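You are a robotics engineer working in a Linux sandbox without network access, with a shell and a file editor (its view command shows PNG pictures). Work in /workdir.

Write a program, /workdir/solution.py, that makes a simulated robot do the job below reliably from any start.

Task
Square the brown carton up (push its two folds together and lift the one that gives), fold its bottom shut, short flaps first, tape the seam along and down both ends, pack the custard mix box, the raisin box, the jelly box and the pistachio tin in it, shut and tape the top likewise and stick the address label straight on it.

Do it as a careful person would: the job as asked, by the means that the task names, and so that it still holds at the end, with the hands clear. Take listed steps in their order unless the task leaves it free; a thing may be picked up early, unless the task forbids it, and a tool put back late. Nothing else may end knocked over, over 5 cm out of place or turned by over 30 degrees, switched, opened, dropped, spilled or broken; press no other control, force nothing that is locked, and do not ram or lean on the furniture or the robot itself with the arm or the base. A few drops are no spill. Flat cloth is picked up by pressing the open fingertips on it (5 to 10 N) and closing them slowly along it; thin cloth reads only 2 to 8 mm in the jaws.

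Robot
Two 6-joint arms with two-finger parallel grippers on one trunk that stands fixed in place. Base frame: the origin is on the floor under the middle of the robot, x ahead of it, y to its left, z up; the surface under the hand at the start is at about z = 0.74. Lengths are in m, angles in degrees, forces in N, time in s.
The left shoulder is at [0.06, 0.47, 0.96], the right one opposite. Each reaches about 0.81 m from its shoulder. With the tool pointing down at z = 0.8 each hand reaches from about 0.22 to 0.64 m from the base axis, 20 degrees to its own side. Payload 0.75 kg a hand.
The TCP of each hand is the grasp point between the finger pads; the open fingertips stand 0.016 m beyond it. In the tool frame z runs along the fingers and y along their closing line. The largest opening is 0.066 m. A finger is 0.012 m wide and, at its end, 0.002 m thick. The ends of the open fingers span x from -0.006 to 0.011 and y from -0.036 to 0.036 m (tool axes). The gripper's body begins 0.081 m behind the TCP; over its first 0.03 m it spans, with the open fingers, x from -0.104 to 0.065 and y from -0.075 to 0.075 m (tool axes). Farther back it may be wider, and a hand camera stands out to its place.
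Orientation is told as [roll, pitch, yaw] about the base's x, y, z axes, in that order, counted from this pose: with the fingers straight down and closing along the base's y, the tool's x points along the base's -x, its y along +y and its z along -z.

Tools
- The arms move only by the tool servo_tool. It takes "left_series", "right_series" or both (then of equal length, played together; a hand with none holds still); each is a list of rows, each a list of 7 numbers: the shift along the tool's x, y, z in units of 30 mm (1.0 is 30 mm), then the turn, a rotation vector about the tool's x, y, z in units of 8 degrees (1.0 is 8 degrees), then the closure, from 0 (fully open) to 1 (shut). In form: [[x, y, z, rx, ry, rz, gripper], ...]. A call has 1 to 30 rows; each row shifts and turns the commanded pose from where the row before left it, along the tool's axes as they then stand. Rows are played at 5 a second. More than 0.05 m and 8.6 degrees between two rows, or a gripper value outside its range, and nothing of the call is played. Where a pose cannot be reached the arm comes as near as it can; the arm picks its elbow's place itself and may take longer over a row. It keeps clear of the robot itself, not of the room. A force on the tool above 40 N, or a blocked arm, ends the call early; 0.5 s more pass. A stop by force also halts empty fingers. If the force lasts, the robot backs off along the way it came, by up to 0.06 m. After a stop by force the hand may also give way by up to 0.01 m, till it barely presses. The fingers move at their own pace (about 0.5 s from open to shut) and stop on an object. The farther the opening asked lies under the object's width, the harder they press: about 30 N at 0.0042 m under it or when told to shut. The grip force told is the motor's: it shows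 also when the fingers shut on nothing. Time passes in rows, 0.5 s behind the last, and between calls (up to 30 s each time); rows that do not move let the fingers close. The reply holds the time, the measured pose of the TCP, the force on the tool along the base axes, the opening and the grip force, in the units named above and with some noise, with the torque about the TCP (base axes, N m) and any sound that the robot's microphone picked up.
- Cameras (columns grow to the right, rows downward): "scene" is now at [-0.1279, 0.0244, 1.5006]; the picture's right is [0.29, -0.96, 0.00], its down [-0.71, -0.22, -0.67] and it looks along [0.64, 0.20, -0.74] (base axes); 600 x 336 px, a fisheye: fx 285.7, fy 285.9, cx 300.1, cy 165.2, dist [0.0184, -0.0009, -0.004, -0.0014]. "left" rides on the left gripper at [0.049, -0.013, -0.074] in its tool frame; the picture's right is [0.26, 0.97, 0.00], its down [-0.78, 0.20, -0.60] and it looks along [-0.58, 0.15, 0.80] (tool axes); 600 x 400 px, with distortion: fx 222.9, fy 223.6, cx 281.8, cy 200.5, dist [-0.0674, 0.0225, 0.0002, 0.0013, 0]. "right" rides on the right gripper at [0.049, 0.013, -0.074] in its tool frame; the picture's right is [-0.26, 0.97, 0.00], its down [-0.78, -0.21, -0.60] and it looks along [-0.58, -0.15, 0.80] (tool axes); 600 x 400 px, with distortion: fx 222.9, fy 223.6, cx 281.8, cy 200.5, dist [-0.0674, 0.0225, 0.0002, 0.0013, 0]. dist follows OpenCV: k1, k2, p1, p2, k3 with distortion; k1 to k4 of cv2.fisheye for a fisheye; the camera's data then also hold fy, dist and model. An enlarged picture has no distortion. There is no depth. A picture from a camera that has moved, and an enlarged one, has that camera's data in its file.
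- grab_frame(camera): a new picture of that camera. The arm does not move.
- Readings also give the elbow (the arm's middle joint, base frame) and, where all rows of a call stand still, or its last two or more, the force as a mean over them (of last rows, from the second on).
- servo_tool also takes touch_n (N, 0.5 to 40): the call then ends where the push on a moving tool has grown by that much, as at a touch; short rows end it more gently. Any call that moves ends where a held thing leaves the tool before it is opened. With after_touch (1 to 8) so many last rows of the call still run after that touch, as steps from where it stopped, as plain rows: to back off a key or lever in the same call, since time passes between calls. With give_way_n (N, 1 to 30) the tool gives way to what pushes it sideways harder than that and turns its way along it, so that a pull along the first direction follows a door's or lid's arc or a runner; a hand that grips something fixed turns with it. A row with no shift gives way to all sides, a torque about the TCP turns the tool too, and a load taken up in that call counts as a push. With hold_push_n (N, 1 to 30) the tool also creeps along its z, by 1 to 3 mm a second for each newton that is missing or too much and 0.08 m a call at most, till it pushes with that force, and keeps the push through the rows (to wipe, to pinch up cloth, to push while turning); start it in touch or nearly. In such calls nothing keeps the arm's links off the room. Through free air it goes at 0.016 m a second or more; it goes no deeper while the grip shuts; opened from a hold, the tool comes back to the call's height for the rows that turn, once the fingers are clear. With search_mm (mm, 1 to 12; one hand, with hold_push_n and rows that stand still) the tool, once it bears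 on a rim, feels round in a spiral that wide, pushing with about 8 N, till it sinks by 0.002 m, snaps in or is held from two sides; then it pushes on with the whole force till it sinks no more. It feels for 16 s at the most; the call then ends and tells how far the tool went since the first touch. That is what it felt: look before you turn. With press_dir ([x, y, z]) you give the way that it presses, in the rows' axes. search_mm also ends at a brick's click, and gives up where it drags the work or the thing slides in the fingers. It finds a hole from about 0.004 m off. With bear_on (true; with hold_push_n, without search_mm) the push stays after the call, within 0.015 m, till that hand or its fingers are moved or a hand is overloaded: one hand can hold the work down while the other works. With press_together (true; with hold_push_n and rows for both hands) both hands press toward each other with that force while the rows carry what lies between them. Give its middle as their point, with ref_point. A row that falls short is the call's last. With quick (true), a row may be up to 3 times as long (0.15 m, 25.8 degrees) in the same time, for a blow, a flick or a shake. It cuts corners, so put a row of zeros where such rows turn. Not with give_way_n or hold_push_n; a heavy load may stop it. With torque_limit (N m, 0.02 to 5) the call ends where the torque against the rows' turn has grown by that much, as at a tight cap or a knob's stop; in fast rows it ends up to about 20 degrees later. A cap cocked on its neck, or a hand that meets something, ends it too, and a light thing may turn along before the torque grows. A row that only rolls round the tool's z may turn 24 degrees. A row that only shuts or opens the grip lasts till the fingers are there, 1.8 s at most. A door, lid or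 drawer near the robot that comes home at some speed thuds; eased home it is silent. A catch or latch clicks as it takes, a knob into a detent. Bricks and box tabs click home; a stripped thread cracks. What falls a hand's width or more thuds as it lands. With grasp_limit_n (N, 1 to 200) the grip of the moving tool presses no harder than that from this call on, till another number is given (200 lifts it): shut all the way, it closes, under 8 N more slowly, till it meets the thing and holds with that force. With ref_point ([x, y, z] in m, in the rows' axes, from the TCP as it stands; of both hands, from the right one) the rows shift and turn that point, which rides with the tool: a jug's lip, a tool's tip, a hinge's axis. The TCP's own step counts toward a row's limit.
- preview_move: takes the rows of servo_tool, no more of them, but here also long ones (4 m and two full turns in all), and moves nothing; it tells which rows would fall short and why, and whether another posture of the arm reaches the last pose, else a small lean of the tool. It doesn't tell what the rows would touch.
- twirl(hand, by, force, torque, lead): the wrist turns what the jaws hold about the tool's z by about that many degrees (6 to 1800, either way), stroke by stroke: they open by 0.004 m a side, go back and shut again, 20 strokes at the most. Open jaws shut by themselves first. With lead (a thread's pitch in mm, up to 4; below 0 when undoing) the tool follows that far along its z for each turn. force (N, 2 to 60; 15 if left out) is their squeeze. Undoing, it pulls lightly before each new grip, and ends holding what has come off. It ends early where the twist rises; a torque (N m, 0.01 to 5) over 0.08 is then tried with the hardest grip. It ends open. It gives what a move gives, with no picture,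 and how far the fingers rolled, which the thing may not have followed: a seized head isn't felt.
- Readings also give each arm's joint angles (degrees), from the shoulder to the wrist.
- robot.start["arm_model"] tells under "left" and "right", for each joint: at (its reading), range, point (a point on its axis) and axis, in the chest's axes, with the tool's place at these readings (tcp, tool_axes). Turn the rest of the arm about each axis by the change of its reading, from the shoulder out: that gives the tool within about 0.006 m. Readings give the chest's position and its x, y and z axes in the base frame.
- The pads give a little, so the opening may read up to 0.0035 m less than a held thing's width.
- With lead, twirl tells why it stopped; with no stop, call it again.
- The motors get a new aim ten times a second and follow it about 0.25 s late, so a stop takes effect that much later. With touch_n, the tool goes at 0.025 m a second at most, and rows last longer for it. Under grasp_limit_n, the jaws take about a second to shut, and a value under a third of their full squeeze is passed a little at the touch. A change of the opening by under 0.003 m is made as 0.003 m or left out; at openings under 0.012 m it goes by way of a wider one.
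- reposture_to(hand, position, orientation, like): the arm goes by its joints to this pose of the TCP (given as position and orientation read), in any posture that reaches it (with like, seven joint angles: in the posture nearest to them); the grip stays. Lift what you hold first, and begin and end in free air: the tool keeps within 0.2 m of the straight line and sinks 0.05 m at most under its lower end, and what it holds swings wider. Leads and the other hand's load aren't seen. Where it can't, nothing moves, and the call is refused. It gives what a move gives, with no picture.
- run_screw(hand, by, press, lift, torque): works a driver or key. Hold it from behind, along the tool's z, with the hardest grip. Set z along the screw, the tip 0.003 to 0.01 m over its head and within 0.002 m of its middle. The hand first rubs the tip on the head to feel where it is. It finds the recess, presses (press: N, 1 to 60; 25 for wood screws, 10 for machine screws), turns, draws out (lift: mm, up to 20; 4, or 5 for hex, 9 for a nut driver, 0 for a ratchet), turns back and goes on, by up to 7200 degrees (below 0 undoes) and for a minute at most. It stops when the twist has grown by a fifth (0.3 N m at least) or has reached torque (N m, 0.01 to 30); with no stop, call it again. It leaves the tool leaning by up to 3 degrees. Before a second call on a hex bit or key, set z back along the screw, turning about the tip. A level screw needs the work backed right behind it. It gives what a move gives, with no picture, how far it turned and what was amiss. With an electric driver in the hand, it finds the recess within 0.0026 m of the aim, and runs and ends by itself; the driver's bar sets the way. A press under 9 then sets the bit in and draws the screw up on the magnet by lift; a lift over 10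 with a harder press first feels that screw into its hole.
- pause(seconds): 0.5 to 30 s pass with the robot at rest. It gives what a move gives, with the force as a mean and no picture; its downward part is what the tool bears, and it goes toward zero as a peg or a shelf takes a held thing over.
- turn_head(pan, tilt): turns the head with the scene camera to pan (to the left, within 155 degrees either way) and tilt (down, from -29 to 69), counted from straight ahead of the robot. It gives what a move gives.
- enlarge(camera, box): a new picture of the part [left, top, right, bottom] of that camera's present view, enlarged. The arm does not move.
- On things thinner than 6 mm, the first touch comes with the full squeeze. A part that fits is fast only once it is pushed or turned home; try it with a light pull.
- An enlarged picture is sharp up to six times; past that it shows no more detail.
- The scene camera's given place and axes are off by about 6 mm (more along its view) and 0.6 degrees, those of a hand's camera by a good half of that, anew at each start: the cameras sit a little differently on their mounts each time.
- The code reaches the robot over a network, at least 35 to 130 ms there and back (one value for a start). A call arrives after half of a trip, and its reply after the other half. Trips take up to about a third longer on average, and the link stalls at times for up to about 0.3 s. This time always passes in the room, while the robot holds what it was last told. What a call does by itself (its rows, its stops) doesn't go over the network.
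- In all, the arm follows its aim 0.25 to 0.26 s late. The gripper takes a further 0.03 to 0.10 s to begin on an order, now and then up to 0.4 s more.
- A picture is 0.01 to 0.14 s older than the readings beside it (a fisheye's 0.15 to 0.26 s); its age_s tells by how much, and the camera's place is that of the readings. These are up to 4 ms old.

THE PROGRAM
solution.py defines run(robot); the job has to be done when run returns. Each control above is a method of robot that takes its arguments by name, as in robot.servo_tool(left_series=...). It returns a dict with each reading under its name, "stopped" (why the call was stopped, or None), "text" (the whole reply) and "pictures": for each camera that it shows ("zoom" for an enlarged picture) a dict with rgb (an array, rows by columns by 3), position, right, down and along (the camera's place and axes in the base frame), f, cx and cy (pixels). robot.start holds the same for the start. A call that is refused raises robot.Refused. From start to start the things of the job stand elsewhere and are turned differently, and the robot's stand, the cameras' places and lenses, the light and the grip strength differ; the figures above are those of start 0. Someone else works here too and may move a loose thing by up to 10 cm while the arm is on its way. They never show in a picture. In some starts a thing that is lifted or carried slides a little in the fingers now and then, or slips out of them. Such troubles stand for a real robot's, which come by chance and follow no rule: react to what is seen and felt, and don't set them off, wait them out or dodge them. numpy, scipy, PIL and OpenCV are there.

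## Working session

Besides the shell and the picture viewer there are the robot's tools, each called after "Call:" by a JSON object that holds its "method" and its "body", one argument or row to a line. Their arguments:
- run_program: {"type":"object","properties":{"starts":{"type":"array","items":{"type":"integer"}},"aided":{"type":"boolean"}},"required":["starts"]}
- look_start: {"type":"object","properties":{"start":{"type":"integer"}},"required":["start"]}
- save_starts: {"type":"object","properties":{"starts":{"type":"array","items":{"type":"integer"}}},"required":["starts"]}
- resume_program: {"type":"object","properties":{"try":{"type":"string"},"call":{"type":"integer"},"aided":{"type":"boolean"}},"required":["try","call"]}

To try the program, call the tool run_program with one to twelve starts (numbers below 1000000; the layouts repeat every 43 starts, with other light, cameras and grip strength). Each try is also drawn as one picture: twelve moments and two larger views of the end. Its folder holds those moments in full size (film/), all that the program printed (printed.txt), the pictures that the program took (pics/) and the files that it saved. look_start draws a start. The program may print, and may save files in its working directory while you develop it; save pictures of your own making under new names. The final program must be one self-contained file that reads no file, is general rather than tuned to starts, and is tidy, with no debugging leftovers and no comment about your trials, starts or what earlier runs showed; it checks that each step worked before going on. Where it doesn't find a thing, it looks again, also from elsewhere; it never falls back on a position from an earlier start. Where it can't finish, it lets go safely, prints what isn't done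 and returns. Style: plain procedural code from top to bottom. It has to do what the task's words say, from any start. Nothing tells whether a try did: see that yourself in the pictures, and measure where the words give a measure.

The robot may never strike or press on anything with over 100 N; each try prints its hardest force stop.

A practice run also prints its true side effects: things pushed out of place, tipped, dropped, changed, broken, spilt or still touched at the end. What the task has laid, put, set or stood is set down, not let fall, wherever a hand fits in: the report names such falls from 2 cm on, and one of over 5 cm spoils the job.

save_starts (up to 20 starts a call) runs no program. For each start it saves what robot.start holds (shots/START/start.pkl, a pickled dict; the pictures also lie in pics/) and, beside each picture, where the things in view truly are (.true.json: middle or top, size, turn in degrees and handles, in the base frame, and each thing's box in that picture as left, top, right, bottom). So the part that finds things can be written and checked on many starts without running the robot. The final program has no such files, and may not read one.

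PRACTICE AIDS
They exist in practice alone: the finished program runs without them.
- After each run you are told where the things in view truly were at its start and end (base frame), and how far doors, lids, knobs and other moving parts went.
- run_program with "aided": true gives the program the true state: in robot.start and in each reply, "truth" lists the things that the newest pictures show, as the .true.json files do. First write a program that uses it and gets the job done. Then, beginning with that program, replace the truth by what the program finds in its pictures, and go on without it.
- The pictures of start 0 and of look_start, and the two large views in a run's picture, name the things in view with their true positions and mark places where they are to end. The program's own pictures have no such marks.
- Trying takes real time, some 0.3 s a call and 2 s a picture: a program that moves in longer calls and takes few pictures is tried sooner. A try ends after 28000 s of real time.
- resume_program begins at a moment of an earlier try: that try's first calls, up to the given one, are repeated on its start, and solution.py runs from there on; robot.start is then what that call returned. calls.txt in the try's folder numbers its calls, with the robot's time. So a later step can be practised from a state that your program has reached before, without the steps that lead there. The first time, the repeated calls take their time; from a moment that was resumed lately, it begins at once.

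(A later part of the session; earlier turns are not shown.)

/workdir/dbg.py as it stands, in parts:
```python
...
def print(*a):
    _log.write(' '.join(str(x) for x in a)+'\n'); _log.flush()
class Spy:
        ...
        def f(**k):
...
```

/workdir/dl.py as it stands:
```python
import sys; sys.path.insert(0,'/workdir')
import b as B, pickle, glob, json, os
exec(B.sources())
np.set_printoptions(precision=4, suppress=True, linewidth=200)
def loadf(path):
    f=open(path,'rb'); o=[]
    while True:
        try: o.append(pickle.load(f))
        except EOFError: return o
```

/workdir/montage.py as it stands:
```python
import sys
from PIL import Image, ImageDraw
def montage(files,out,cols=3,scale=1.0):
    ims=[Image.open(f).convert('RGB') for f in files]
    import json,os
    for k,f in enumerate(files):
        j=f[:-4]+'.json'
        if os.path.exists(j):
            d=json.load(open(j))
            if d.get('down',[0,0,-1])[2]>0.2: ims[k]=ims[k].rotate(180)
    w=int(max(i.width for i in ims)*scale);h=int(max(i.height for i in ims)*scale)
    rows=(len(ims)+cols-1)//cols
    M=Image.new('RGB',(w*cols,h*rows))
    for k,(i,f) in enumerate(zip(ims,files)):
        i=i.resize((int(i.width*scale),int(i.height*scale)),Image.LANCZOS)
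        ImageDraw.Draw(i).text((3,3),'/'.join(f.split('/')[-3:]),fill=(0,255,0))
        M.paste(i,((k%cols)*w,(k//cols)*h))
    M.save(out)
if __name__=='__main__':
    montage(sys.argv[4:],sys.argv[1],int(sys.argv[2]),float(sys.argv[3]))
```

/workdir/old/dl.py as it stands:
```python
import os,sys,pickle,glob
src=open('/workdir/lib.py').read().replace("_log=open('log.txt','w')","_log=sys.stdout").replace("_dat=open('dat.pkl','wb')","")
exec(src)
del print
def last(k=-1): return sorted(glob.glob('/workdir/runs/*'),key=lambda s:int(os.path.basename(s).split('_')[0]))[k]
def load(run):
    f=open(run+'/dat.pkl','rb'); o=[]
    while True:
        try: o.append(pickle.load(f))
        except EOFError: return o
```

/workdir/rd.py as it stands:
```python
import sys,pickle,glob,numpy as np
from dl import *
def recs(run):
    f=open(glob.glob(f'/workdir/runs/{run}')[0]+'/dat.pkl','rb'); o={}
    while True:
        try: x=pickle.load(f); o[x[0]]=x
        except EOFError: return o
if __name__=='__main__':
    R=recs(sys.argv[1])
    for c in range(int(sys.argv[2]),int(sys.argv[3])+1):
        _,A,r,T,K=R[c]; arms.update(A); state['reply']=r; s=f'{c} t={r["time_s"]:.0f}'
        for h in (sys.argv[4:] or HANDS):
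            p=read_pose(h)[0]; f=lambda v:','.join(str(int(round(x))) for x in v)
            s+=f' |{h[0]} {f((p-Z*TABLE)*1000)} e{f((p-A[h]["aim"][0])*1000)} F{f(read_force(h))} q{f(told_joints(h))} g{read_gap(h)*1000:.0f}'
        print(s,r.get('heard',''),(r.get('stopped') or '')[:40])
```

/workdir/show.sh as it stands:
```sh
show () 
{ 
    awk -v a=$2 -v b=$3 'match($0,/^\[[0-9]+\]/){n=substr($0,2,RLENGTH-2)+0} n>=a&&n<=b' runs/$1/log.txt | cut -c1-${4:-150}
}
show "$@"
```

View /workdir/v/m.png

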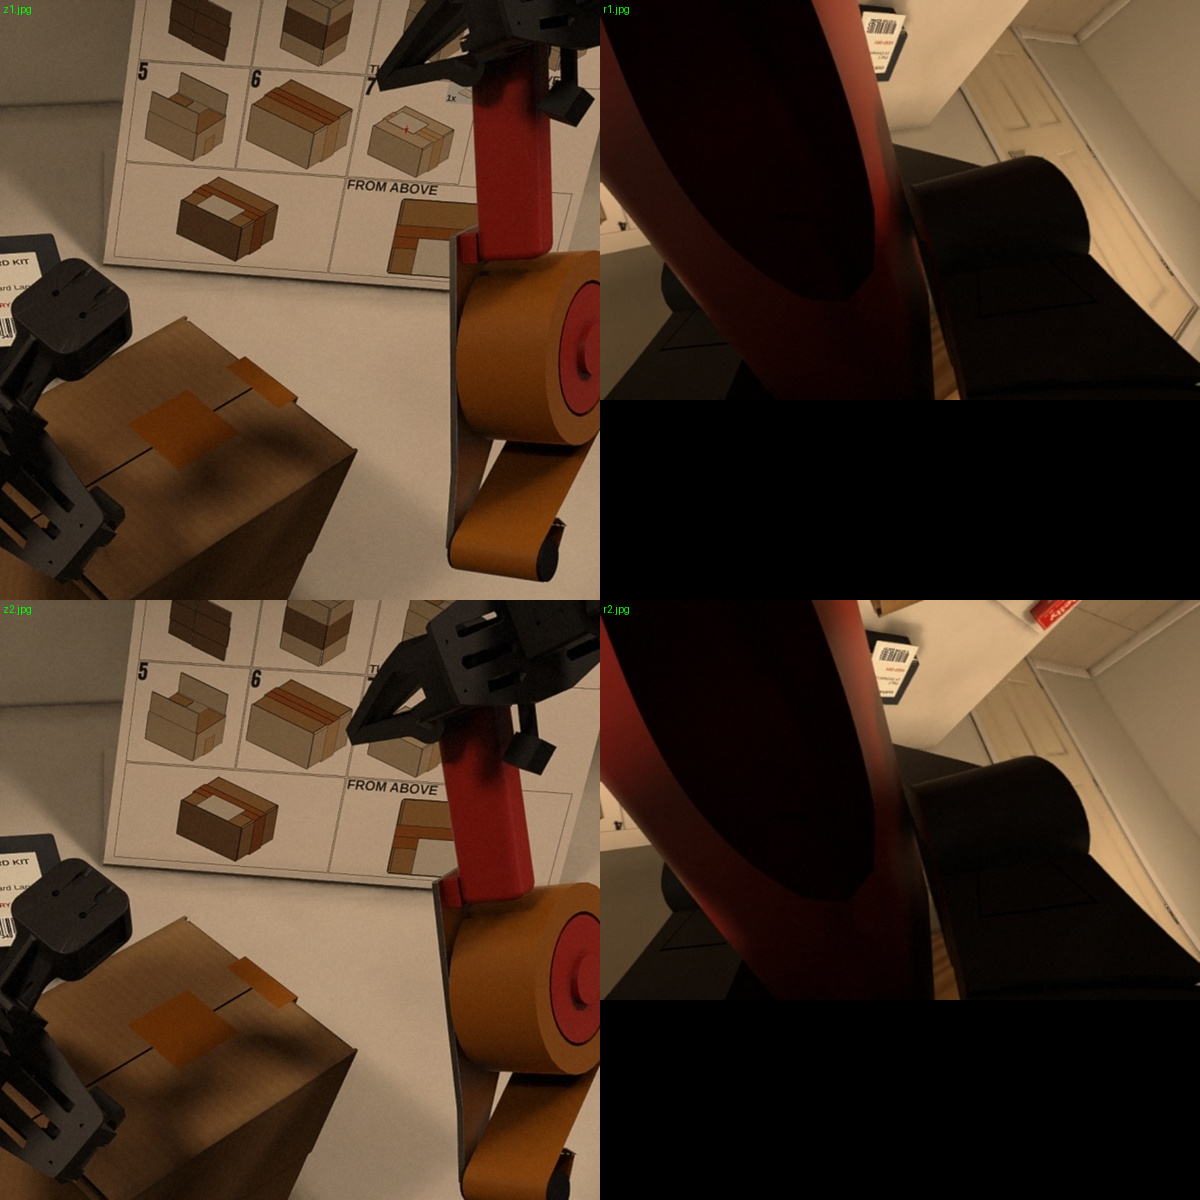

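```bash
cd /workdir && ./show.sh 101_start48 603 745 130 | grep -v seen
```

```text
[603] hang true=-210,-8,27 dR=0,-1,0 c=369,-223
[605] -0.124 -0.044  -125,0,-47 g22.0 true=-121,-5,-48 dR=0,-1,-1 c=369,-223
[606] -0.122 -0.044 rip -124,0,-45 g22.0 true=-122,-3,-50 dR=0,0,1 c=369,-223
[607] -0.122 -0.022  -118,-3,-22 g22.9 true=-122,-7,-40 dR=0,0,5 c=369,-223
[608] -0.124 -0.022  -121,0,-21 g22.9 true=-125,-4,-38 dR=0,0,5 c=369,-223
[609] -0.122 -0.022  -118,-2,-23 g22.9 true=-122,-5,-40 dR=0,0,5 c=369,-223
[610] -0.122 0 rip -118,-2,0 g23.0 true=-122,-8,-18 dR=-1,-1,5 c=369,-223
[611] -0.124 0  -120,1,1 g23.0 true=-124,-3,-17 dR=-1,0,5 c=369,-223
[612] -0.122 0  -118,0,-1 g23.0 true=-122,-5,-20 dR=0,0,5 c=369,-223
[613] -0.118 0.016 rip -111,0,20 g23.2 true=-120,-4,3 dR=0,0,6 c=369,-223
[614] -0.1 0.026  -92,1,28 g22.0 true=-89,2,23 dR=3,1,0 c=369,-223
[615] -0.096 0.024  -87,-1,26 g22.0 true=-85,-4,20 dR=1,0,1 c=369,-223
[616] -0.096 0.015 rip -86,-3,16 g22.1 true=-76,-8,14 dR=0,0,-2 c=369,-223
[617] -0.062 0.015 rip -58,-5,14 g22.9 true=-37,-15,15 dR=-3,-1,-6 c=369,-223
[618] -0.03 0.015 rip -25,-1,13 g23.2 true=-5,-19,15 dR=-10,-2,-6 c=369,-223
[623] 0.01 0.015 rip, rip 9,4,16 g22.7 true=22,-5,15 dR=1,-2,-3 c=369,-223
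[624] 0.045 0.015  38,0,14 g22.7 true=27,-6,15 dR=2,-1,4 c=369,-223
[625] 0.045 0.022 rip 47,-4,18 g22.0 true=49,-11,17 dR=-1,-1,0 c=369,-223
[626] 0.01 0.022  13,2,20 g22.0 true=16,-3,19 dR=2,-1,0 c=369,-223
[627] 0.01 0.015 rip 12,-1,16 g22.0 true=14,-7,14 dR=-2,-1,0 c=369,-223
[628] 0.045 0.015 rip 34,0,12 g23.2 true=18,-7,15 dR=0,-1,6 c=369,-223
[629] 0.08 0.015 rip 71,-1,8 g23.9 true=49,-13,15 dR=-4,-2,7 c=369,-223
[630] 0.092 0.015  94,-4,3 g23.8 true=76,-16,15 dR=-4,-2,7 c=369,-223
[631] 0.106 0.012  109,2,-2 g23.6 true=95,-11,16 dR=-4,-2,7 c=369,-223
[632] 0.122 0 rip 126,2,-15 g22.3 true=135,-7,-21 dR=2,-2,-2 c=369,-223
[633] 0.126 -0.008  125,3,-18 g22.3 true=134,-6,-27 dR=1,-2,-3 c=369,-223
[634] 0.124 -0.008  122,1,-20 g22.3 true=131,-7,-28 dR=1,-1,-3 c=369,-223
[635] 0.122 -0.008  110,2,-20 g22.5 true=121,-8,-30 dR=2,-2,-4 c=369,-223
[636] 0.122 -0.025  110,0,-32 g22.3 true=120,-9,-42 dR=2,-2,-4 c=369,-223
[637] 0.124 -0.025  123,-1,-34 g22.3 true=133,-10,-42 dR=1,-1,-3 c=369,-223
[638] 0.122 -0.025  109,1,-35 g22.7 true=121,-7,-47 dR=1,-1,-4 c=369,-223
[639] 0.122 -0.042  109,0,-49 g22.7 true=120,-9,-60 dR=2,-1,-4 c=369,-223
[640] 0.124 -0.042  121,-3,-51 g22.7 true=132,-12,-62 dR=1,-1,-4 c=369,-223
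[641] 0.122 -0.042 snap, rip 108,3,-50 g22.7 true=121,-6,-62 dR=1,-2,-5 c=369,-223
[642] 0.124 -0.008  121,-1,-21 g22.7 true=132,-9,-33 dR=1,-1,-4 c=369,-223
[643] 0.122 -0.008 snap, rip 106,2,-19 g23.2 true=121,-6,-36 dR=1,-1,-6 c=369,-223
[644] 0.122 -0.025  106,1,-29 g23.2 true=120,-7,-45 dR=1,-1,-6 c=369,-223
[645] 0.124 -0.025  123,-3,-33 g23.2 true=137,-13,-47 dR=1,-2,-6 c=369,-223
[646] 0.122 -0.025 rip 104,0,-33 g23.2 true=121,-9,-52 dR=1,-2,-7 c=369,-223
[647] 0.122 -0.042  104,0,-47 g23.2 true=121,-9,-66 dR=1,-1,-7 c=369,-223
[648] 0.124 -0.042  120,-2,-49 g23.2 true=137,-11,-66 dR=1,-2,-7 c=369,-223
[649] 0.122 -0.042 snap, rip 103,4,-49 g23.6 true=122,-4,-69 dR=2,-1,-8 c=369,-223
[650] 0.145 -0.042  143,-4,-51 g23.6 true=167,-12,-62 dR=2,-2,-7 c=369,-223
  tape 0.41 [1.2 1.2 1.1 1.2 1.2 1.  1.2 1.1 1.1 1.1 1.2 1.1 1.2 1.2]
  tape 0.47 [0.4 0.5 0.5 0.7 0.7]
  tape 0.46 [0.9 0.8 0.9 0.8 0.9]
TROUBLE [669] shut and tape the top: the tape leaves part of the seam bare shut_and_tape:1952<attempt:2031
[682] stands l=90 r=90 f=90 b=90 w=90.3 c=369,-223,748 -63 |l 330,502,257 e0,2,-3 F2,0,1 |r 299,-640,259 e-1,0,-1 F0,0,1
  lies [-1. -0.] 0.84 93
[699] gun 0.022 12.8 |l 336,-159,115 e0,1,5 F-2,2,23 |r 447,-591,9 e-1,2,-1 F0,0,5
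[702] gun 0.022 21.2 |r 444,-592,162 e-4,1,-3 F2,-1,-7
[708] hang true=-209,-4,28 dR=3,1,0 c=369,-223
[710] -0.124 -0.044  -124,1,-47 g22.0 true=-122,-2,-51 dR=0,0,0 c=369,-223
[711] -0.122 -0.044 rip -123,1,-45 g22.0 true=-122,-2,-50 dR=0,0,1 c=369,-223
[712] -0.122 -0.022  -119,-4,-23 g22.7 true=-122,-8,-39 dR=0,0,4 c=369,-223
[713] -0.124 -0.022  -123,0,-21 g22.7 true=-126,-4,-35 dR=0,0,4 c=369,-223
[714] -0.122 -0.022 rip -119,-1,-23 g22.7 true=-123,-6,-39 dR=-1,0,4 c=369,-223
[715] -0.122 0 rip -117,-1,-2 g23.2 true=-122,-5,-20 dR=-1,0,5 c=369,-223
[716] -0.124 0  -121,0,0 g23.2 true=-126,-3,-18 dR=0,0,5 c=369,-223
[717] -0.122 0  -117,0,-1 g23.2 true=-122,-3,-20 dR=1,0,5 c=369,-223
[718] -0.118 0.016 rip -110,3,19 g23.6 true=-123,-4,-1 dR=-2,-1,7 c=369,-223
[719] -0.1 0.026 rip -90,0,28 g22.0 true=-88,-4,23 dR=0,0,0 c=369,-223
[720] -0.096 0.024  -86,1,27 g22.0 true=-86,-2,20 dR=1,0,1 c=369,-223
[721] -0.096 0.015 rip -83,-4,17 g22.0 true=-77,-4,14 dR=4,0,-2 c=369,-223
[722] -0.062 0.015 rip, rip -54,-5,17 g22.3 true=-44,-6,14 dR=3,0,-3 c=369,-223
[723] -0.03 0.015 rip -23,-1,13 g23.4 true=-3,-2,15 dR=4,0,-6 c=369,-223
[728] 0.01 0.015 rip, rip 14,3,15 g23.2 true=34,-15,15 dR=-1,-4,-6 c=369,-223
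[729] 0.045 0.015  40,2,16 g22.0 true=38,-14,16 dR=1,-4,1 c=369,-223
[730] 0.045 0.022  50,-5,18 g22.0 true=50,-18,17 dR=0,-3,0 c=369,-223
[731] 0.01 0.022  16,1,21 g22.0 true=17,-11,20 dR=0,-2,0 c=369,-223
[732] 0.01 0.015 rip 15,2,16 g22.0 true=17,-14,15 dR=-1,-4,-1 c=369,-223
[733] 0.045 0.015  39,-2,12 g23.2 true=21,-14,15 dR=-1,-2,6 c=369,-223
[734] 0.045 0.022  50,-4,15 g22.0 true=51,-13,15 dR=1,-2,0 c=369,-223
[735] 0.01 0.022  17,3,20 g22.0 true=17,-6,21 dR=1,-2,0 c=369,-223
[736] 0.01 0.015  14,-3,14 g22.0 true=16,-10,15 dR=2,-1,-1 c=369,-223
[737] 0.045 0.015  37,-2,10 g23.6 true=20,-13,15 dR=-1,-2,6 c=369,-223
[738] 0.045 0.022 rip 50,-1,15 g22.0 true=52,-12,17 dR=0,-2,0 c=369,-223
[739] 0.01 0.022  17,3,20 g22.0 true=18,-9,23 dR=0,-2,0 c=369,-223
[740] 0.01 0.015  13,-2,12 g22.0 true=17,-12,14 dR=0,-2,-1 c=369,-223
TROUBLE [740] shut and tape the top: the tape does not stick to the seam lay_along:1478<tape_left_end:1540<shut_and_tape:1946<atte
```

```bash
cd /workdir && ls runs/101_start48/pics | grep -v json | tail -130 | head -70 | tr '\n' ' '; grep -n -E "grab_frame|enlarge" runs/101_start48/calls.txt | awk -F: '$1>655 && $1<685' | cut -c1-100; ls runs/101_start48/film
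```

```text
280_zoom.png 281_scene.png 282_zoom.png 284_right.png 286_scene.png 287_zoom.png 288_scene.png 289_zoom.png 291_scene.png 292_zoom.png 302_scene.png 303_zoom.png 304_scene.png 305_zoom.png 306_scene.png 307_zoom.png 309_scene.png 310_zoom.png 329_scene.png 330_zoom.png 331_scene.png 332_zoom.png 333_scene.png 334_zoom.png 335_scene.png 336_zoom.png 339_scene.png 340_zoom.png 348_scene.png 349_zoom.png 350_scene.png 351_zoom.png 352_scene.png 353_zoom.png 355_scene.png 356_zoom.png 366_scene.png 367_zoom.png 368_scene.png 369_zoom.png 371_left.png 373_left.png 390_right.png 392_right.png 407_right.png 409_scene.png 410_zoom.png 412_left.png 414_left.png 431_right.png 435_right.png 452_right.png 454_scene.png 455_zoom.png 457_left.png 459_left.png 476_right.png 479_right.png 492_right.png 494_scene.png 495_zoom.png 497_left.png 499_left.png 514_right.png 517_right.png 521_right.png 524_scene.png 525_zoom.png 528_right.png 545_scene.png 663:663 1303.9 s grab_frame
664:664 1304.2 s enlarge
665:665 1304.5 s grab_frame
666:666 1304.6 s enlarge
668:668 1309.2 s grab_frame
681:681 1325.9 s grab_frame
682:682 1326.1 s enlarge
00_0s.png
01_179s.png
02_486s.png
03_559s.png
04_691s.png
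05_924s.png
06_1178s.png
07_1339s.png
08_1474s.png
09_1521s.png
10_1604s.png
11_1761s.png
```

```bash
cd /workdir/runs/101_start48 && ls pics | grep png | tail -62 | head -30 | tr '\n' ' '; python3 ../../montage.py ../../v/m.png 2 1.0 pics/666_zoom.png pics/668_right.png $(ls pics/*zoom.png | tail -1) ../101_start54/pics/$(ls ../101_start54/pics | grep zoom.png | awk -F_ '$1<=630' | tail -1)
```

```text
528_right.png 545_scene.png 546_zoom.png 549_right.png 558_scene.png 559_zoom.png 562_right.png 566_right.png 581_right.png 584_scene.png 585_zoom.png 588_scene.png 589_zoom.png 598_right.png 600_right.png 626_scene.png 627_zoom.png 630_right.png 632_right.png 642_scene.png 643_zoom.png 644_right.png 705_scene.png 706_zoom.png 707_scene.png 708_zoom.png 710_right.png 723_scene.png 724_zoom.png 731_scene.png Traceback (most recent call last):
  File "/workdir/runs/101_start48/../../montage.py", line 20, in <module>
    montage(sys.argv[4:],sys.argv[1],int(sys.argv[2]),float(sys.argv[3]))
    ~~~~~~~^^^^^^^^^^^^^^^^^^^^^^^^^^^^^^^^^^^^^^^^^^^^^^^^^^^^^^^^^^^^^^
  File "/workdir/runs/101_start48/../../montage.py", line 4, in montage
    ims=[Image.open(f).convert('RGB') for f in files]
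         ~~~~~~~~~~^^^
    fp = builtins.open(filename, "rb")
FileNotFoundError: [Errno 2] No such file or directory: 'pics/666_zoom.png'
```

View /workdir/v/m.png

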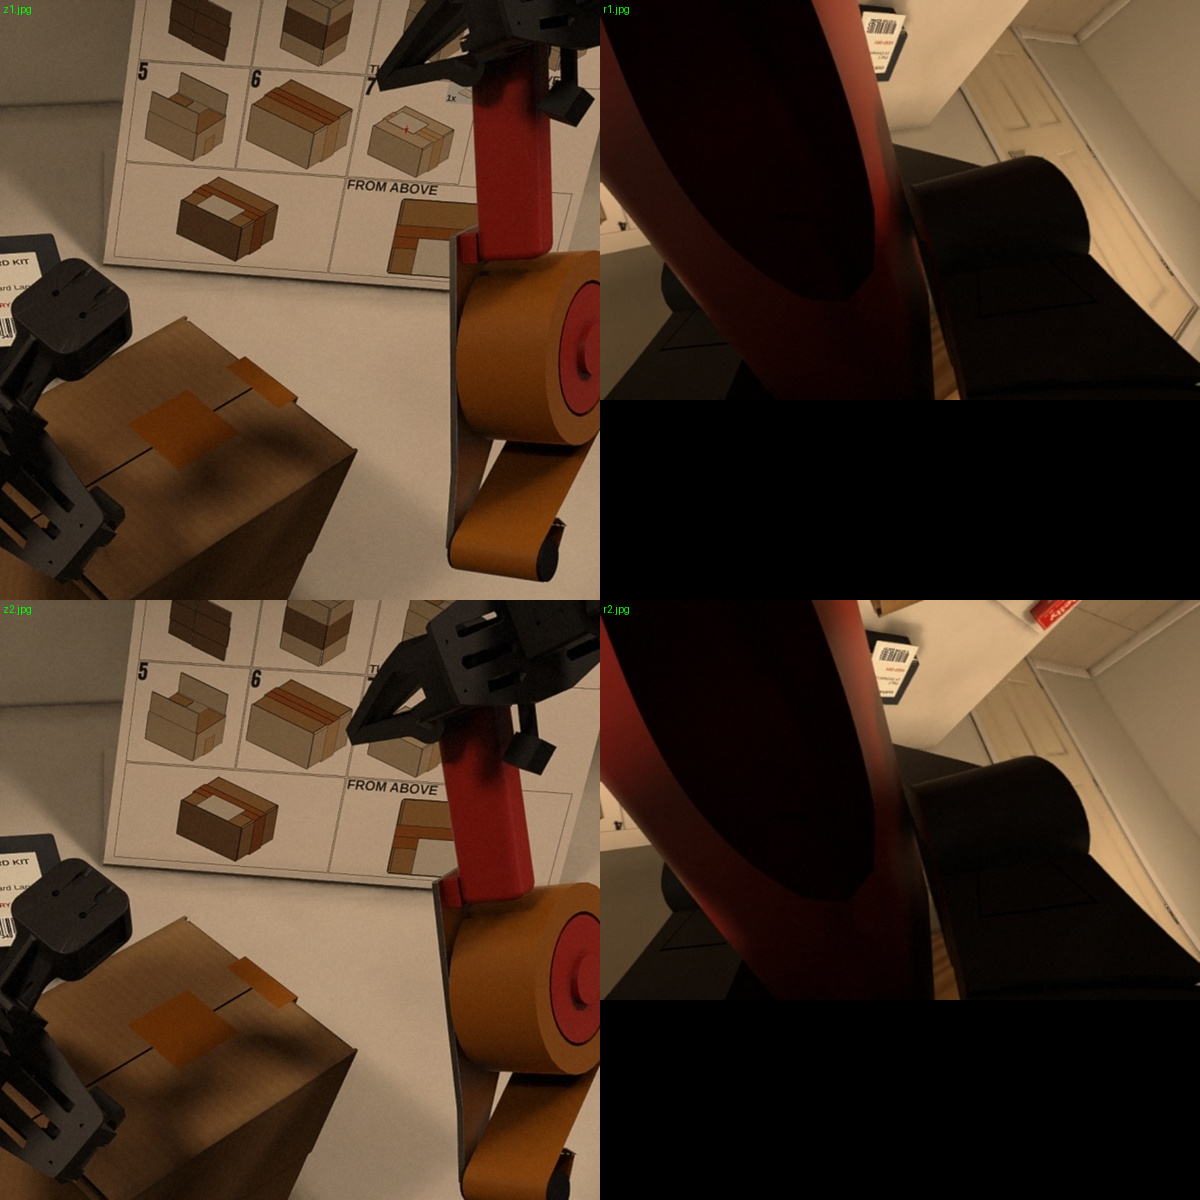

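```bash
cd /workdir/runs/ && cat > ../lastpics.sh <<'E'
#!/bin/bash
# lastpics.sh RUN CALL N: files of the last N pictures (no plain scene) taken up to that call
python3 - "$@" <<'P'
import sys,glob,json,re
run,call,n=sys.argv[1],int(sys.argv[2]),int(sys.argv[3])
calls=[l.split() for l in open(f'/workdir/runs/{run}/calls.txt') if l[0].isdigit()]
k=sum(1 for c in calls if int(c[0])<=call and c[-1] in('grab_frame','enlarge'))
fs=[f for f in sorted(glob.glob(f'/workdir/runs/{run}/pics/*.png'),key=lambda f:int(f.split('/')[-1].split('_')[0])) if not f.split('/')[-1].startswith('000')]
print(' '.join([f for f in fs[:k] if 'scene' not in f][-n:]))
P
E
chmod +x ../lastpics.sh; ../lastpics.sh 101_start48 669 2; ../lastpics.sh 101_start54 630 2;  python3 ../montage.py ../v/m.png 2 0.8 $(../lastpics.sh 101_start48 669 2) $(../lastpics.sh 101_start54 630 2); ../show.sh 101_start54 568 630 130 2>/dev/null| head -1; cd ..; ./show.sh 101_start54 568 630 130 | grep -v seen
```

```text
/workdir/runs/101_start48/pics/708_zoom.png /workdir/runs/101_start48/pics/710_right.png
/workdir/runs/101_start54/pics/670_zoom.png /workdir/runs/101_start54/pics/672_right.png
[568] hang true=-211,-5,29 dR=1,0,0 c=368,-222
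[571] -0.124 -0.044  -124,0,-47 g21.8 true=-121,-5,-48 dR=-1,0,0 c=368,-222
[572] -0.122 -0.044 rip -122,1,-44 g22.1 true=-121,-3,-52 dR=0,0,2 c=368,-222
[573] -0.122 -0.022  -118,-3,-22 g23.0 true=-120,-9,-38 dR=-1,0,5 c=368,-222
[574] -0.124 -0.022  -121,1,-22 g23.0 true=-123,-5,-38 dR=-1,-1,5 c=368,-222
[575] -0.122 -0.022  -118,-2,-24 g23.0 true=-122,-7,-42 dR=-1,0,6 c=368,-222
[576] -0.122 0  -117,-1,0 g23.0 true=-121,-8,-20 dR=-1,-1,6 c=368,-222
[577] -0.124 0  -121,2,1 g23.0 true=-125,-4,-17 dR=-1,0,6 c=368,-222
[578] -0.122 0 rip -117,0,0 g23.0 true=-121,-7,-18 dR=-2,-1,6 c=368,-222
[579] -0.118 0.016  -106,1,23 g23.0 true=-114,-1,7 dR=0,0,6 c=368,-222
[580] -0.1 0.026  -94,1,31 g21.8 true=-91,-3,26 dR=0,0,1 c=368,-222
[581] -0.096 0.024  -87,1,29 g21.8 true=-85,-5,24 dR=-3,0,1 c=368,-222
[582] -0.096 0.015 rip -86,-5,17 g21.8 true=-81,-3,14 dR=5,0,0 c=368,-222
[583] -0.062 0.015 rip, rip -57,-3,17 g21.8 true=-51,-11,15 dR=-3,-1,-1 c=368,-222
[584] -0.03 0.015 rip -27,-1,17 g21.8 true=-22,-10,14 dR=-5,-1,-1 c=368,-222
[589] 0.01 0.015 rip, rip 5,4,17 g21.8 true=9,-5,15 dR=-1,-2,0 c=369,-222
[590] 0.045 0.015 rip 41,1,14 g23.0 true=29,-4,15 dR=0,-1,5 c=369,-222
[591] 0.08 0.015 rip 79,-1,11 g23.0 true=64,-6,14 dR=0,-1,6 c=369,-222
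[592] 0.092 0.015 rip, rip 101,0,8 g23.0 true=89,-7,14 dR=0,-1,6 c=369,-222
[593] 0.106 0.012  119,2,3 g22.1 true=124,-4,0 dR=0,-1,-1 c=369,-222
[594] 0.122 0  132,1,-14 g22.1 true=138,-3,-19 dR=-1,0,-2 c=369,-222
[595] 0.126 -0.008  132,2,-17 g22.1 true=139,-4,-23 dR=-1,-1,-2 c=369,-222
[596] 0.124 -0.008  129,1,-17 g22.1 true=135,-6,-24 dR=-1,-1,-2 c=369,-222
[597] 0.122 -0.008  114,1,-17 g22.1 true=121,-5,-24 dR=-1,-1,-2 c=369,-222
[598] 0.122 -0.025  114,-1,-29 g22.1 true=121,-6,-37 dR=-1,0,-3 c=369,-222
[599] 0.124 -0.025  130,-1,-33 g22.1 true=137,-8,-40 dR=-1,-1,-3 c=369,-222
[600] 0.122 -0.025  112,0,-33 g22.4 true=121,-6,-44 dR=-1,-1,-3 c=369,-222
[601] 0.122 -0.042  112,0,-47 g22.4 true=121,-5,-57 dR=-1,0,-3 c=369,-222
[602] 0.124 -0.042  127,0,-49 g22.4 true=137,-5,-61 dR=-1,0,-4 c=369,-222
[603] 0.122 -0.042 snap, rip 112,2,-50 g22.7 true=122,-3,-62 dR=-1,0,-4 c=369,-222
[604] 0.124 -0.008  128,-2,-19 g22.4 true=137,-8,-30 dR=-1,-1,-3 c=369,-222
[605] 0.122 -0.008 snap, rip 110,1,-16 g22.7 true=120,-4,-30 dR=-1,0,-5 c=369,-222
[606] 0.122 -0.025  112,1,-29 g22.7 true=122,-5,-42 dR=-1,-1,-5 c=369,-222
[607] 0.124 -0.025  129,-2,-31 g22.7 true=140,-7,-46 dR=-1,0,-5 c=369,-222
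[608] 0.122 -0.025 rip 109,0,-32 g23.0 true=120,-5,-47 dR=-1,-1,-5 c=369,-222
[609] 0.122 -0.042  112,2,-46 g23.0 true=123,-3,-62 dR=-1,0,-5 c=369,-222
[610] 0.124 -0.042  129,-2,-47 g23.0 true=141,-7,-62 dR=-1,0,-5 c=369,-222
[611] 0.122 -0.042  108,1,-47 g23.0 true=121,-3,-64 dR=-1,0,-6 c=369,-222
[612] 0.145 -0.042  153,-3,-49 g23.0 true=172,-10,-60 dR=-1,-1,-6 c=369,-222
  tape 0.42 [1.1 1.1 1.2 1.2 1.1 1.1 1.2 1.2 1.1 1.2 1.1 1.1 1.2 1.1]
  tape 0.47 [0.5 0.4 0.6 0.7 0.7]
  tape 0.52 [0.9 0.9 0.9 0.9 1. ]
TROUBLE [630] shut and tape the top: the tape leaves part of the seam bare shut_and_tape:1952<attempt:2031
```

View /workdir/v/m.png

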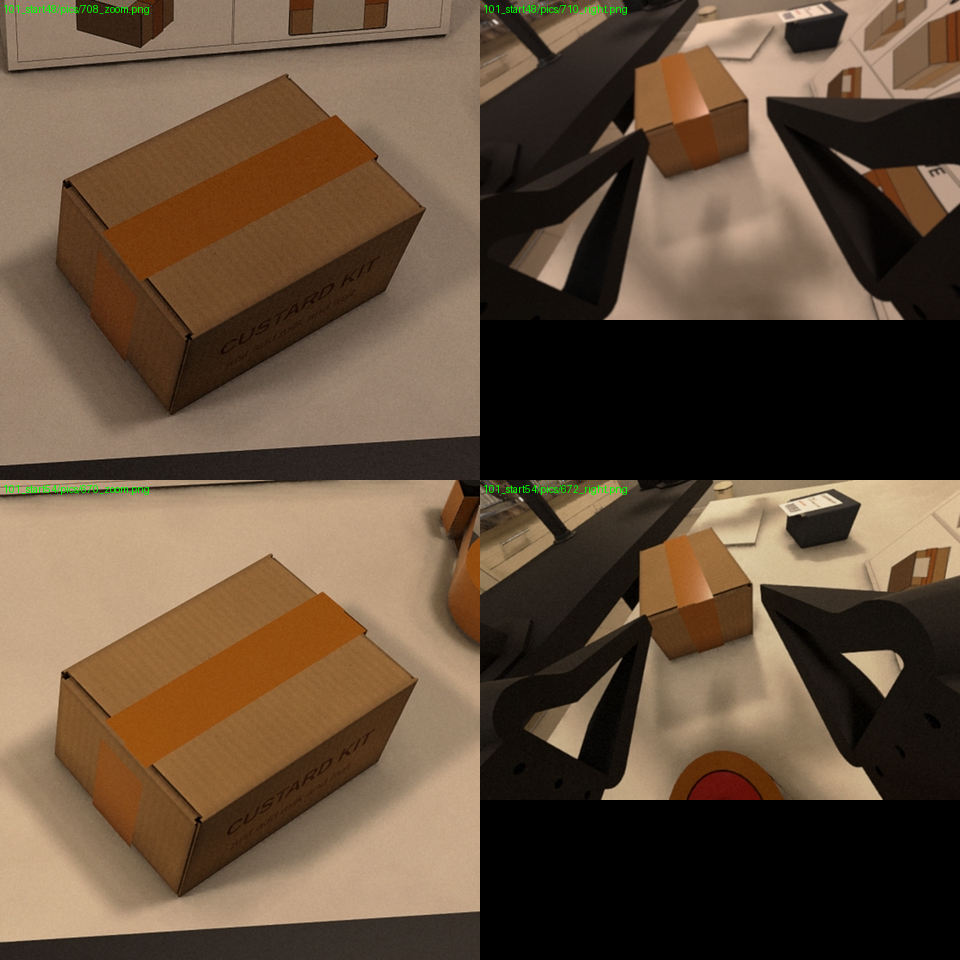

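```bash
cd /workdir && ./show.sh 101_start47 612 752 175 | grep -v -E "seen|lies" | head -90
```

```text
[614] l=96 r=96 f=-23 b=-26 w=89.8 c=375,-227,748 -61 |l 276,-111,159 e1,1,0 F1,-5,-2 |r 398,-212,98 e0,-4,-2 F-3,-4,3
[619] pinch 0.0024 |l 259,-220,150 e0,0,2 F-1,7,4
[620] near 36 l=97 r=96 f=-23 b=32 w=89.8 c=375,-229,748 -60 |l 297,-198,148 e-2,-2,4 F0,-2,2
[621] near 56 l=97 r=96 f=-23 b=53 w=89.8 c=374,-228,748 -60 |l 308,-192,137 e-2,-2,4 F1,-3,3
[622] l=87 r=87 f=-23 b=54 w=89.8 c=374,-228,748 -61 |r 454,-189,169 e-1,-1,-1 F-7,-3,-2
[623] -21.620637514170074 l=87 r=88 f=-23 b=57 w=89.8 c=374,-228,748 -61 |l 309,-191,134 e0,0,1 F0,3,11 |r 437,-197,167 e-1,1,-3 F7,3,-1
[624] -2.810318757085037 l=88 r=88 f=-2 b=59 w=89.8 c=374,-228,748 -61 |l 310,-190,133 e1,1,0 F-5,-2,8 |r 417,-208,173 e-3,-1,-2 F8,5,-4
[625] 15 l=88 r=88 f=20 b=59 w=89.8 c=374,-229,748 -61 |l 310,-190,132 e1,1,0 F-6,0,10 |r 399,-218,171 e-5,-2,-5 F10,5,-2
[626] 30 l=88 r=88 f=32 b=60 w=89.8 c=373,-230,748 -62 |l 310,-190,133 e1,0,0 F-5,-2,9 |r 389,-225,166 e-2,-1,-4 F11,5,0
[627] 42 l=88 r=88 f=43 b=60 w=89.8 c=373,-230,748 -62 |l 310,-190,132 e0,0,0 F-4,-4,10 |r 382,-230,159 e0,-1,-4 F10,6,2
[628] 52 l=88 r=88 f=53 b=60 w=89.8 c=373,-230,748 -62 |l 310,-190,132 e1,0,0 F-3,-4,10 |r 375,-234,148 e-3,-3,0 F5,2,7
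[629] l=88 r=88 f=57 b=58 w=89.8 c=373,-230,748 -62 |l 309,-191,134 e0,0,1 F-2,-1,4 |r 374,-234,140 e-3,-2,-1 F4,1,7
[631] l=88 r=88 f=57 b=56 w=89.8 c=373,-230,748 -62 |l 279,-98,152 e1,0,1 F2,-5,-5
[632] l=90 r=90 f=90 b=89 w=89.8 c=373,-230,748 -62 |r 374,-235,110 e-3,-3,1 F-6,-5,27
SHORT 633 [('left hand out of reach, approached as far as the arm can', "row 11 (row 11: the arm can't take that pose from this posture; short by 0.023 m and 6.0 degrees)")]
   R 633 {'left hand out of reach, approached as far as the arm can': "row 11 (row 11: the arm can't take that pose from this posture; short by 0.023 m and 6.0 degrees)"}
[648] gun 0.022 12.4 |l 315,-208,161 e-25,-42,51 F0,2,2 |r 476,-553,9 e-1,0,-1 F1,0,4
[651] gun 0.0218 30.4 |r 477,-553,164 e0,0,-1 F5,-2,-6
[656] hang true=-212,-6,31 dR=1,0,0 c=374,-230
[659] -0.124 -0.044  -123,0,-46 g21.8 true=-122,-4,-47 dR=0,0,0 c=374,-230
[660] -0.122 -0.044  -102,-1,-43 g21.8 true=-101,-7,-46 dR=0,0,0 c=374,-230
[661] -0.122 -0.022  -99,-2,-17 g21.8 true=-98,-4,-18 dR=0,0,-1 c=374,-230
[662] -0.124 -0.022  -121,2,-19 g21.8 true=-120,0,-21 dR=0,0,0 c=374,-230
[663] -0.122 -0.022  -98,-1,-17 g21.8 true=-97,-4,-19 dR=0,0,0 c=374,-230
[664] -0.122 0  -99,-2,5 g21.8 true=-98,-5,4 dR=0,0,0 c=374,-230
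[665] -0.124 0  -120,2,2 g21.8 true=-119,-2,0 dR=0,0,0 c=374,-230
[666] -0.122 0  -97,-1,2 g21.8 true=-96,-3,0 dR=0,0,0 c=374,-230
[667] -0.124 -0.044  -120,1,-45 g21.8 true=-118,-4,-46 dR=0,0,0 c=374,-230
[668] -0.122 -0.044  -93,0,-39 g21.8 true=-92,-1,-40 dR=1,0,0 c=374,-230
[669] -0.122 -0.022  -97,0,-16 g21.8 true=-96,-4,-17 dR=0,0,0 c=374,-230
[670] -0.124 -0.022  -121,1,-21 g21.8 true=-120,-2,-23 dR=0,0,0 c=374,-230
[671] -0.122 -0.022  -91,-3,-17 g21.8 true=-91,-8,-19 dR=0,0,0 c=374,-230
[672] -0.122 0  -97,-1,5 g21.8 true=-96,-7,4 dR=-1,-1,0 c=374,-230
[673] -0.124 0  -120,2,0 g21.8 true=-119,-2,-1 dR=0,0,0 c=374,-230
[674] -0.122 0  -88,-3,7 g21.8 true=-87,-7,4 dR=-1,0,0 c=374,-230
[675] -0.124 -0.044  -118,3,-45 g21.8 true=-117,-2,-46 dR=-1,-1,0 c=374,-230
[676] -0.122 -0.044  -85,-2,-36 g21.8 true=-84,-7,-36 dR=0,0,0 c=374,-230
[677] -0.122 -0.022  -99,1,-17 g21.8 true=-98,-2,-20 dR=1,0,0 c=374,-230
[678] -0.124 -0.022  -122,2,-24 g21.8 true=-121,-1,-25 dR=1,0,0 c=374,-230
[679] -0.122 -0.022  -84,-3,-16 g21.8 true=-83,-8,-18 dR=0,0,0 c=374,-230
[680] -0.122 0  -98,0,6 g21.8 true=-98,-2,3 dR=1,0,0 c=374,-230
[681] -0.124 0  -122,2,2 g21.8 true=-121,0,-1 dR=0,0,0 c=374,-230
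[682] -0.122 0  -82,-3,8 g21.8 true=-81,-8,6 dR=0,0,0 c=374,-230
TROUBLE [682] shut and tape the top: the tape does not stick to the end of the carton lay_on_end:1521<tape_right_end:1532<shut_and_tape:1944<attempt:2031
SHORT 690 [('left hand out of reach, approached as far as the arm can', "row 2 (row 2: the arm can't take that pose from this posture; short by 0.014 m and 3.0 degrees)")]
   R 690 {'left hand out of reach, approached as far as the arm can': "row 2 (row 2: the arm can't take that pose from this posture; short by 0.014 m and 3.0 degrees)"}
SHORT 692 [('left hand out of reach, approached as far as the arm can', "row 1 (row 1: the arm can't take that pose from this posture; short by 0.007 m and 1.0 degrees)")]
   R 692 {'left hand out of reach, approached as far as the arm can': "row 1 (row 1: the arm can't take that pose from this posture; short by 0.007 m and 1.0 degrees)"}
[701] stands l=87 r=87 f=51 b=50 w=89.8 c=374,-230,748 -62 |l 327,500,251 e-3,0,-9 F0,0,-3 |r 299,-639,259 e-1,1,-1 F0,0,1
[717] gun 0.022 12.6 |l 323,-127,105 e-2,4,-5 F-2,3,22 |r 476,-555,9 e-2,0,-1 F-2,0,4
[720] gun 0.0218 30.6 |r 476,-554,162 e-2,1,-3 F1,0,-7
[725] hang true=-203,-3,28 dR=0,0,0 c=374,-230
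[727] -0.124 -0.044  -125,0,-48 g21.8 true=-117,0,-50 dR=0,0,0 c=374,-230
[728] -0.122 -0.044 rip -123,0,-45 g22.0 true=-116,-2,-50 dR=0,0,1 c=374,-230
[729] -0.122 -0.022 rip -121,-3,-24 g22.0 true=-117,-3,-34 dR=0,0,3 c=374,-230
[730] -0.124 -0.022  -123,1,-23 g22.0 true=-117,-2,-31 dR=0,0,2 c=374,-230
[731] -0.122 -0.022  -121,0,-23 g22.0 true=-116,0,-32 dR=0,0,2 c=374,-230
[732] -0.122 0 rip -120,-2,0 g22.2 true=-116,-5,-10 dR=0,0,3 c=374,-230
[733] -0.124 0  -123,0,2 g22.2 true=-120,-4,-9 dR=-1,-1,3 c=374,-230
[734] -0.122 0  -120,-2,-2 g22.2 true=-117,-3,-14 dR=0,0,4 c=374,-230
[735] -0.118 0.016  -101,1,22 g22.2 true=-100,1,13 dR=1,0,3 c=374,-230
[736] -0.1 0.026  -94,1,29 g22.2 true=-93,1,23 dR=0,0,2 c=374,-230
[737] -0.096 0.024  -96,0,26 g22.0 true=-96,-9,21 dR=-5,-1,2 c=374,-230
[738] -0.096 0.015  -98,-5,14 g22.0 true=-94,-6,11 dR=-1,0,1 c=374,-230
[739] -0.062 0.015  -95,-6,14 g22.7 true=-103,-6,11 dR=2,0,5 c=374,-230
[740] -0.062 0.022  -92,-1,18 g22.9 true=-101,-2,15 dR=3,-1,5 c=374,-230
[741] -0.096 0.022  -96,5,22 g22.0 true=-97,-3,18 dR=-4,-2,2 c=374,-230
[742] -0.096 0.015  -95,-5,10 g22.0 true=-85,-7,9 dR=0,0,-1 c=374,-230
[743] -0.062 0.015  -68,-14,-2 g22.0 true=-57,-17,-3 dR=-3,0,-2 c=374,-230
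[744] -0.062 0.022  -59,2,16 g22.0 true=-49,-2,15 dR=-4,-1,-1 c=374,-230
[745] -0.096 0.022  -92,6,24 g22.0 true=-84,-9,22 dR=-12,-2,-1 c=374,-230
[746] -0.096 0.015  -87,-14,0 g22.2 true=-71,-12,1 dR=1,0,-3 c=374,-230
[747] -0.062 0.015  -73,-15,-5 g22.2 true=-57,-14,-4 dR=0,0,-3 c=374,-230
[748] -0.062 0.022  -59,3,20 g22.0 true=-44,7,20 dR=3,0,-3 c=374,-230
[749] -0.096 0.022  -92,5,25 g22.0 true=-79,-9,25 dR=-9,-2,-2 c=374,-230
[750] -0.096 0.015  -90,-17,-1 g22.4 true=-72,-18,0 dR=-2,0,-4 c=374,-230
TROUBLE [750] shut and tape the top: the tape does not stick to the seam lay_along:1478<tape_right_end:1536<shut_and_tape:1944<attempt:2031
```

```bash
cd /workdir && python3 rd.py 101_start47 630 640 left; python3 rd.py 101_start44 138 146 left;  grep -h SHORT runs/10[01]_*/log.txt runs/09[5-9]_*/log.txt | cut -c1-170; grep -c SHORT runs/10[01]_*/log.txt runs/09[5-9]_*/log.txt | grep -v ":0"; python3 montage.py v/m.png 3 0.65 $(./lastpics.sh 101_start47 641 2) $(./lastpics.sh 101_start47 656 2 | cut -d' ' -f1) $(./lastpics.sh 101_start47 701 1) $(./lastpics.sh 101_start47 711 1) $(./lastpics.sh 101_start47 770 1)
```

```text
630 t=1154 |l 310,-190,135 e1,0,2 F-2,0,4 q69,51,81,-13,-36,63 g22  
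631 t=1156 |l 279,-98,152 e1,0,1 F2,-5,-5 q68,36,109,-10,-48,56 g23  
632 t=1158 |l 279,-97,152 e1,0,1 F1,-4,-4 q68,36,109,-10,-48,56 g23  
633 t=1161 |l 301,-130,238 e-10,-16,71 F0,3,-2 q70,26,89,-22,0,37 g66  
634 t=1163 |l 328,-194,227 e-13,-28,100 F-2,7,1 q69,40,67,2,8,13 g66  
635 t=1165 |l 317,-206,161 e-23,-40,51 F-3,8,0 q70,48,63,3,10,12 g66  
636 t=1166 |l 317,-206,161 e-23,-40,51 F-2,6,2 q70,48,63,2,10,13 g66  
637 t=1168 |l 315,-207,161 e-25,-41,51 F-2,7,2 q70,48,63,2,10,13 g66  
638 t=1172 |l 315,-208,161 e-25,-42,51 F-2,4,1 q70,48,63,2,10,13 g66  
639 t=1172 |l 315,-208,161 e-25,-42,51 F-2,4,1 q70,48,63,2,10,13 g66  
640 t=1172 |l 315,-208,161 e-25,-42,51 F-2,4,1 q70,48,63,2,10,13 g66  
138 t=270 |l 317,-176,206 e2,1,-1 F-4,-2,12 q68,40,86,-8,-27,66 g2  
139 t=272 |l 319,-175,206 e3,1,-1 F-3,-3,10 q68,40,86,-8,-27,65 g2  
140 t=273 |l 319,-176,207 e3,0,0 F-2,0,4 q68,40,86,-8,-27,65 g2  
141 t=275 |l 318,-177,208 e2,0,1 F-1,0,2 q68,40,86,-8,-27,65 g23  
142 t=277 |l 283,-84,225 e3,0,0 F3,-4,-3 q68,23,112,-6,-36,57 g23  
143 t=279 |l 284,-84,226 e3,1,1 F2,-4,-2 q68,23,112,-5,-36,57 g23  
144 t=283 |l 311,-99,243 e-3,0,2 F-1,6,0 q69,26,75,-12,38,17 g66  
145 t=285 |l 344,-151,199 e-2,0,-2 F-3,7,-1 q68,41,57,-10,40,15 g66  
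146 t=286 |l 344,-151,189 e-2,0,5 F-3,4,28 q68,42,59,-10,38,15 g66  
SHORT 172 [('left hand out of reach, approached as far as the arm can', "row 15 (row 15: the arm can't take that pose from this posture; short by 0.002 m and 3.0 degrees)
SHORT 172 [('left hand out of reach, approached as far as the arm can', "row 15 (row 15: the arm can't take that pose from this posture; short by 0.001 m and 3.0 degrees)
SHORT 633 [('left hand out of reach, approached as far as the arm can', "row 11 (row 11: the arm can't take that pose from this posture; short by 0.023 m and 6.0 degrees)
SHORT 690 [('left hand out of reach, approached as far as the arm can', "row 2 (row 2: the arm can't take that pose from this posture; short by 0.014 m and 3.0 degrees)")
SHORT 692 [('left hand out of reach, approached as far as the arm can', "row 1 (row 1: the arm can't take that pose from this posture; short by 0.007 m and 1.0 degrees)")
SHORT 517 [('left hand out of reach, approached as far as the arm can', "row 10 (row 10: the arm can't take that pose from this posture; short by 0.009 m and 6.0 degrees)
SHORT 139 [('left hand out of reach, approached as far as the arm can', "row 15 (row 15: the arm can't take that pose from this posture; short by 0.004 m and 6.0 degrees)
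runs/101_start2/log.txt:1
runs/101_start45/log.txt:1
runs/101_start47/log.txt:3
runs/101_start55/log.txt:1
runs/095_start25/log.txt:1
```

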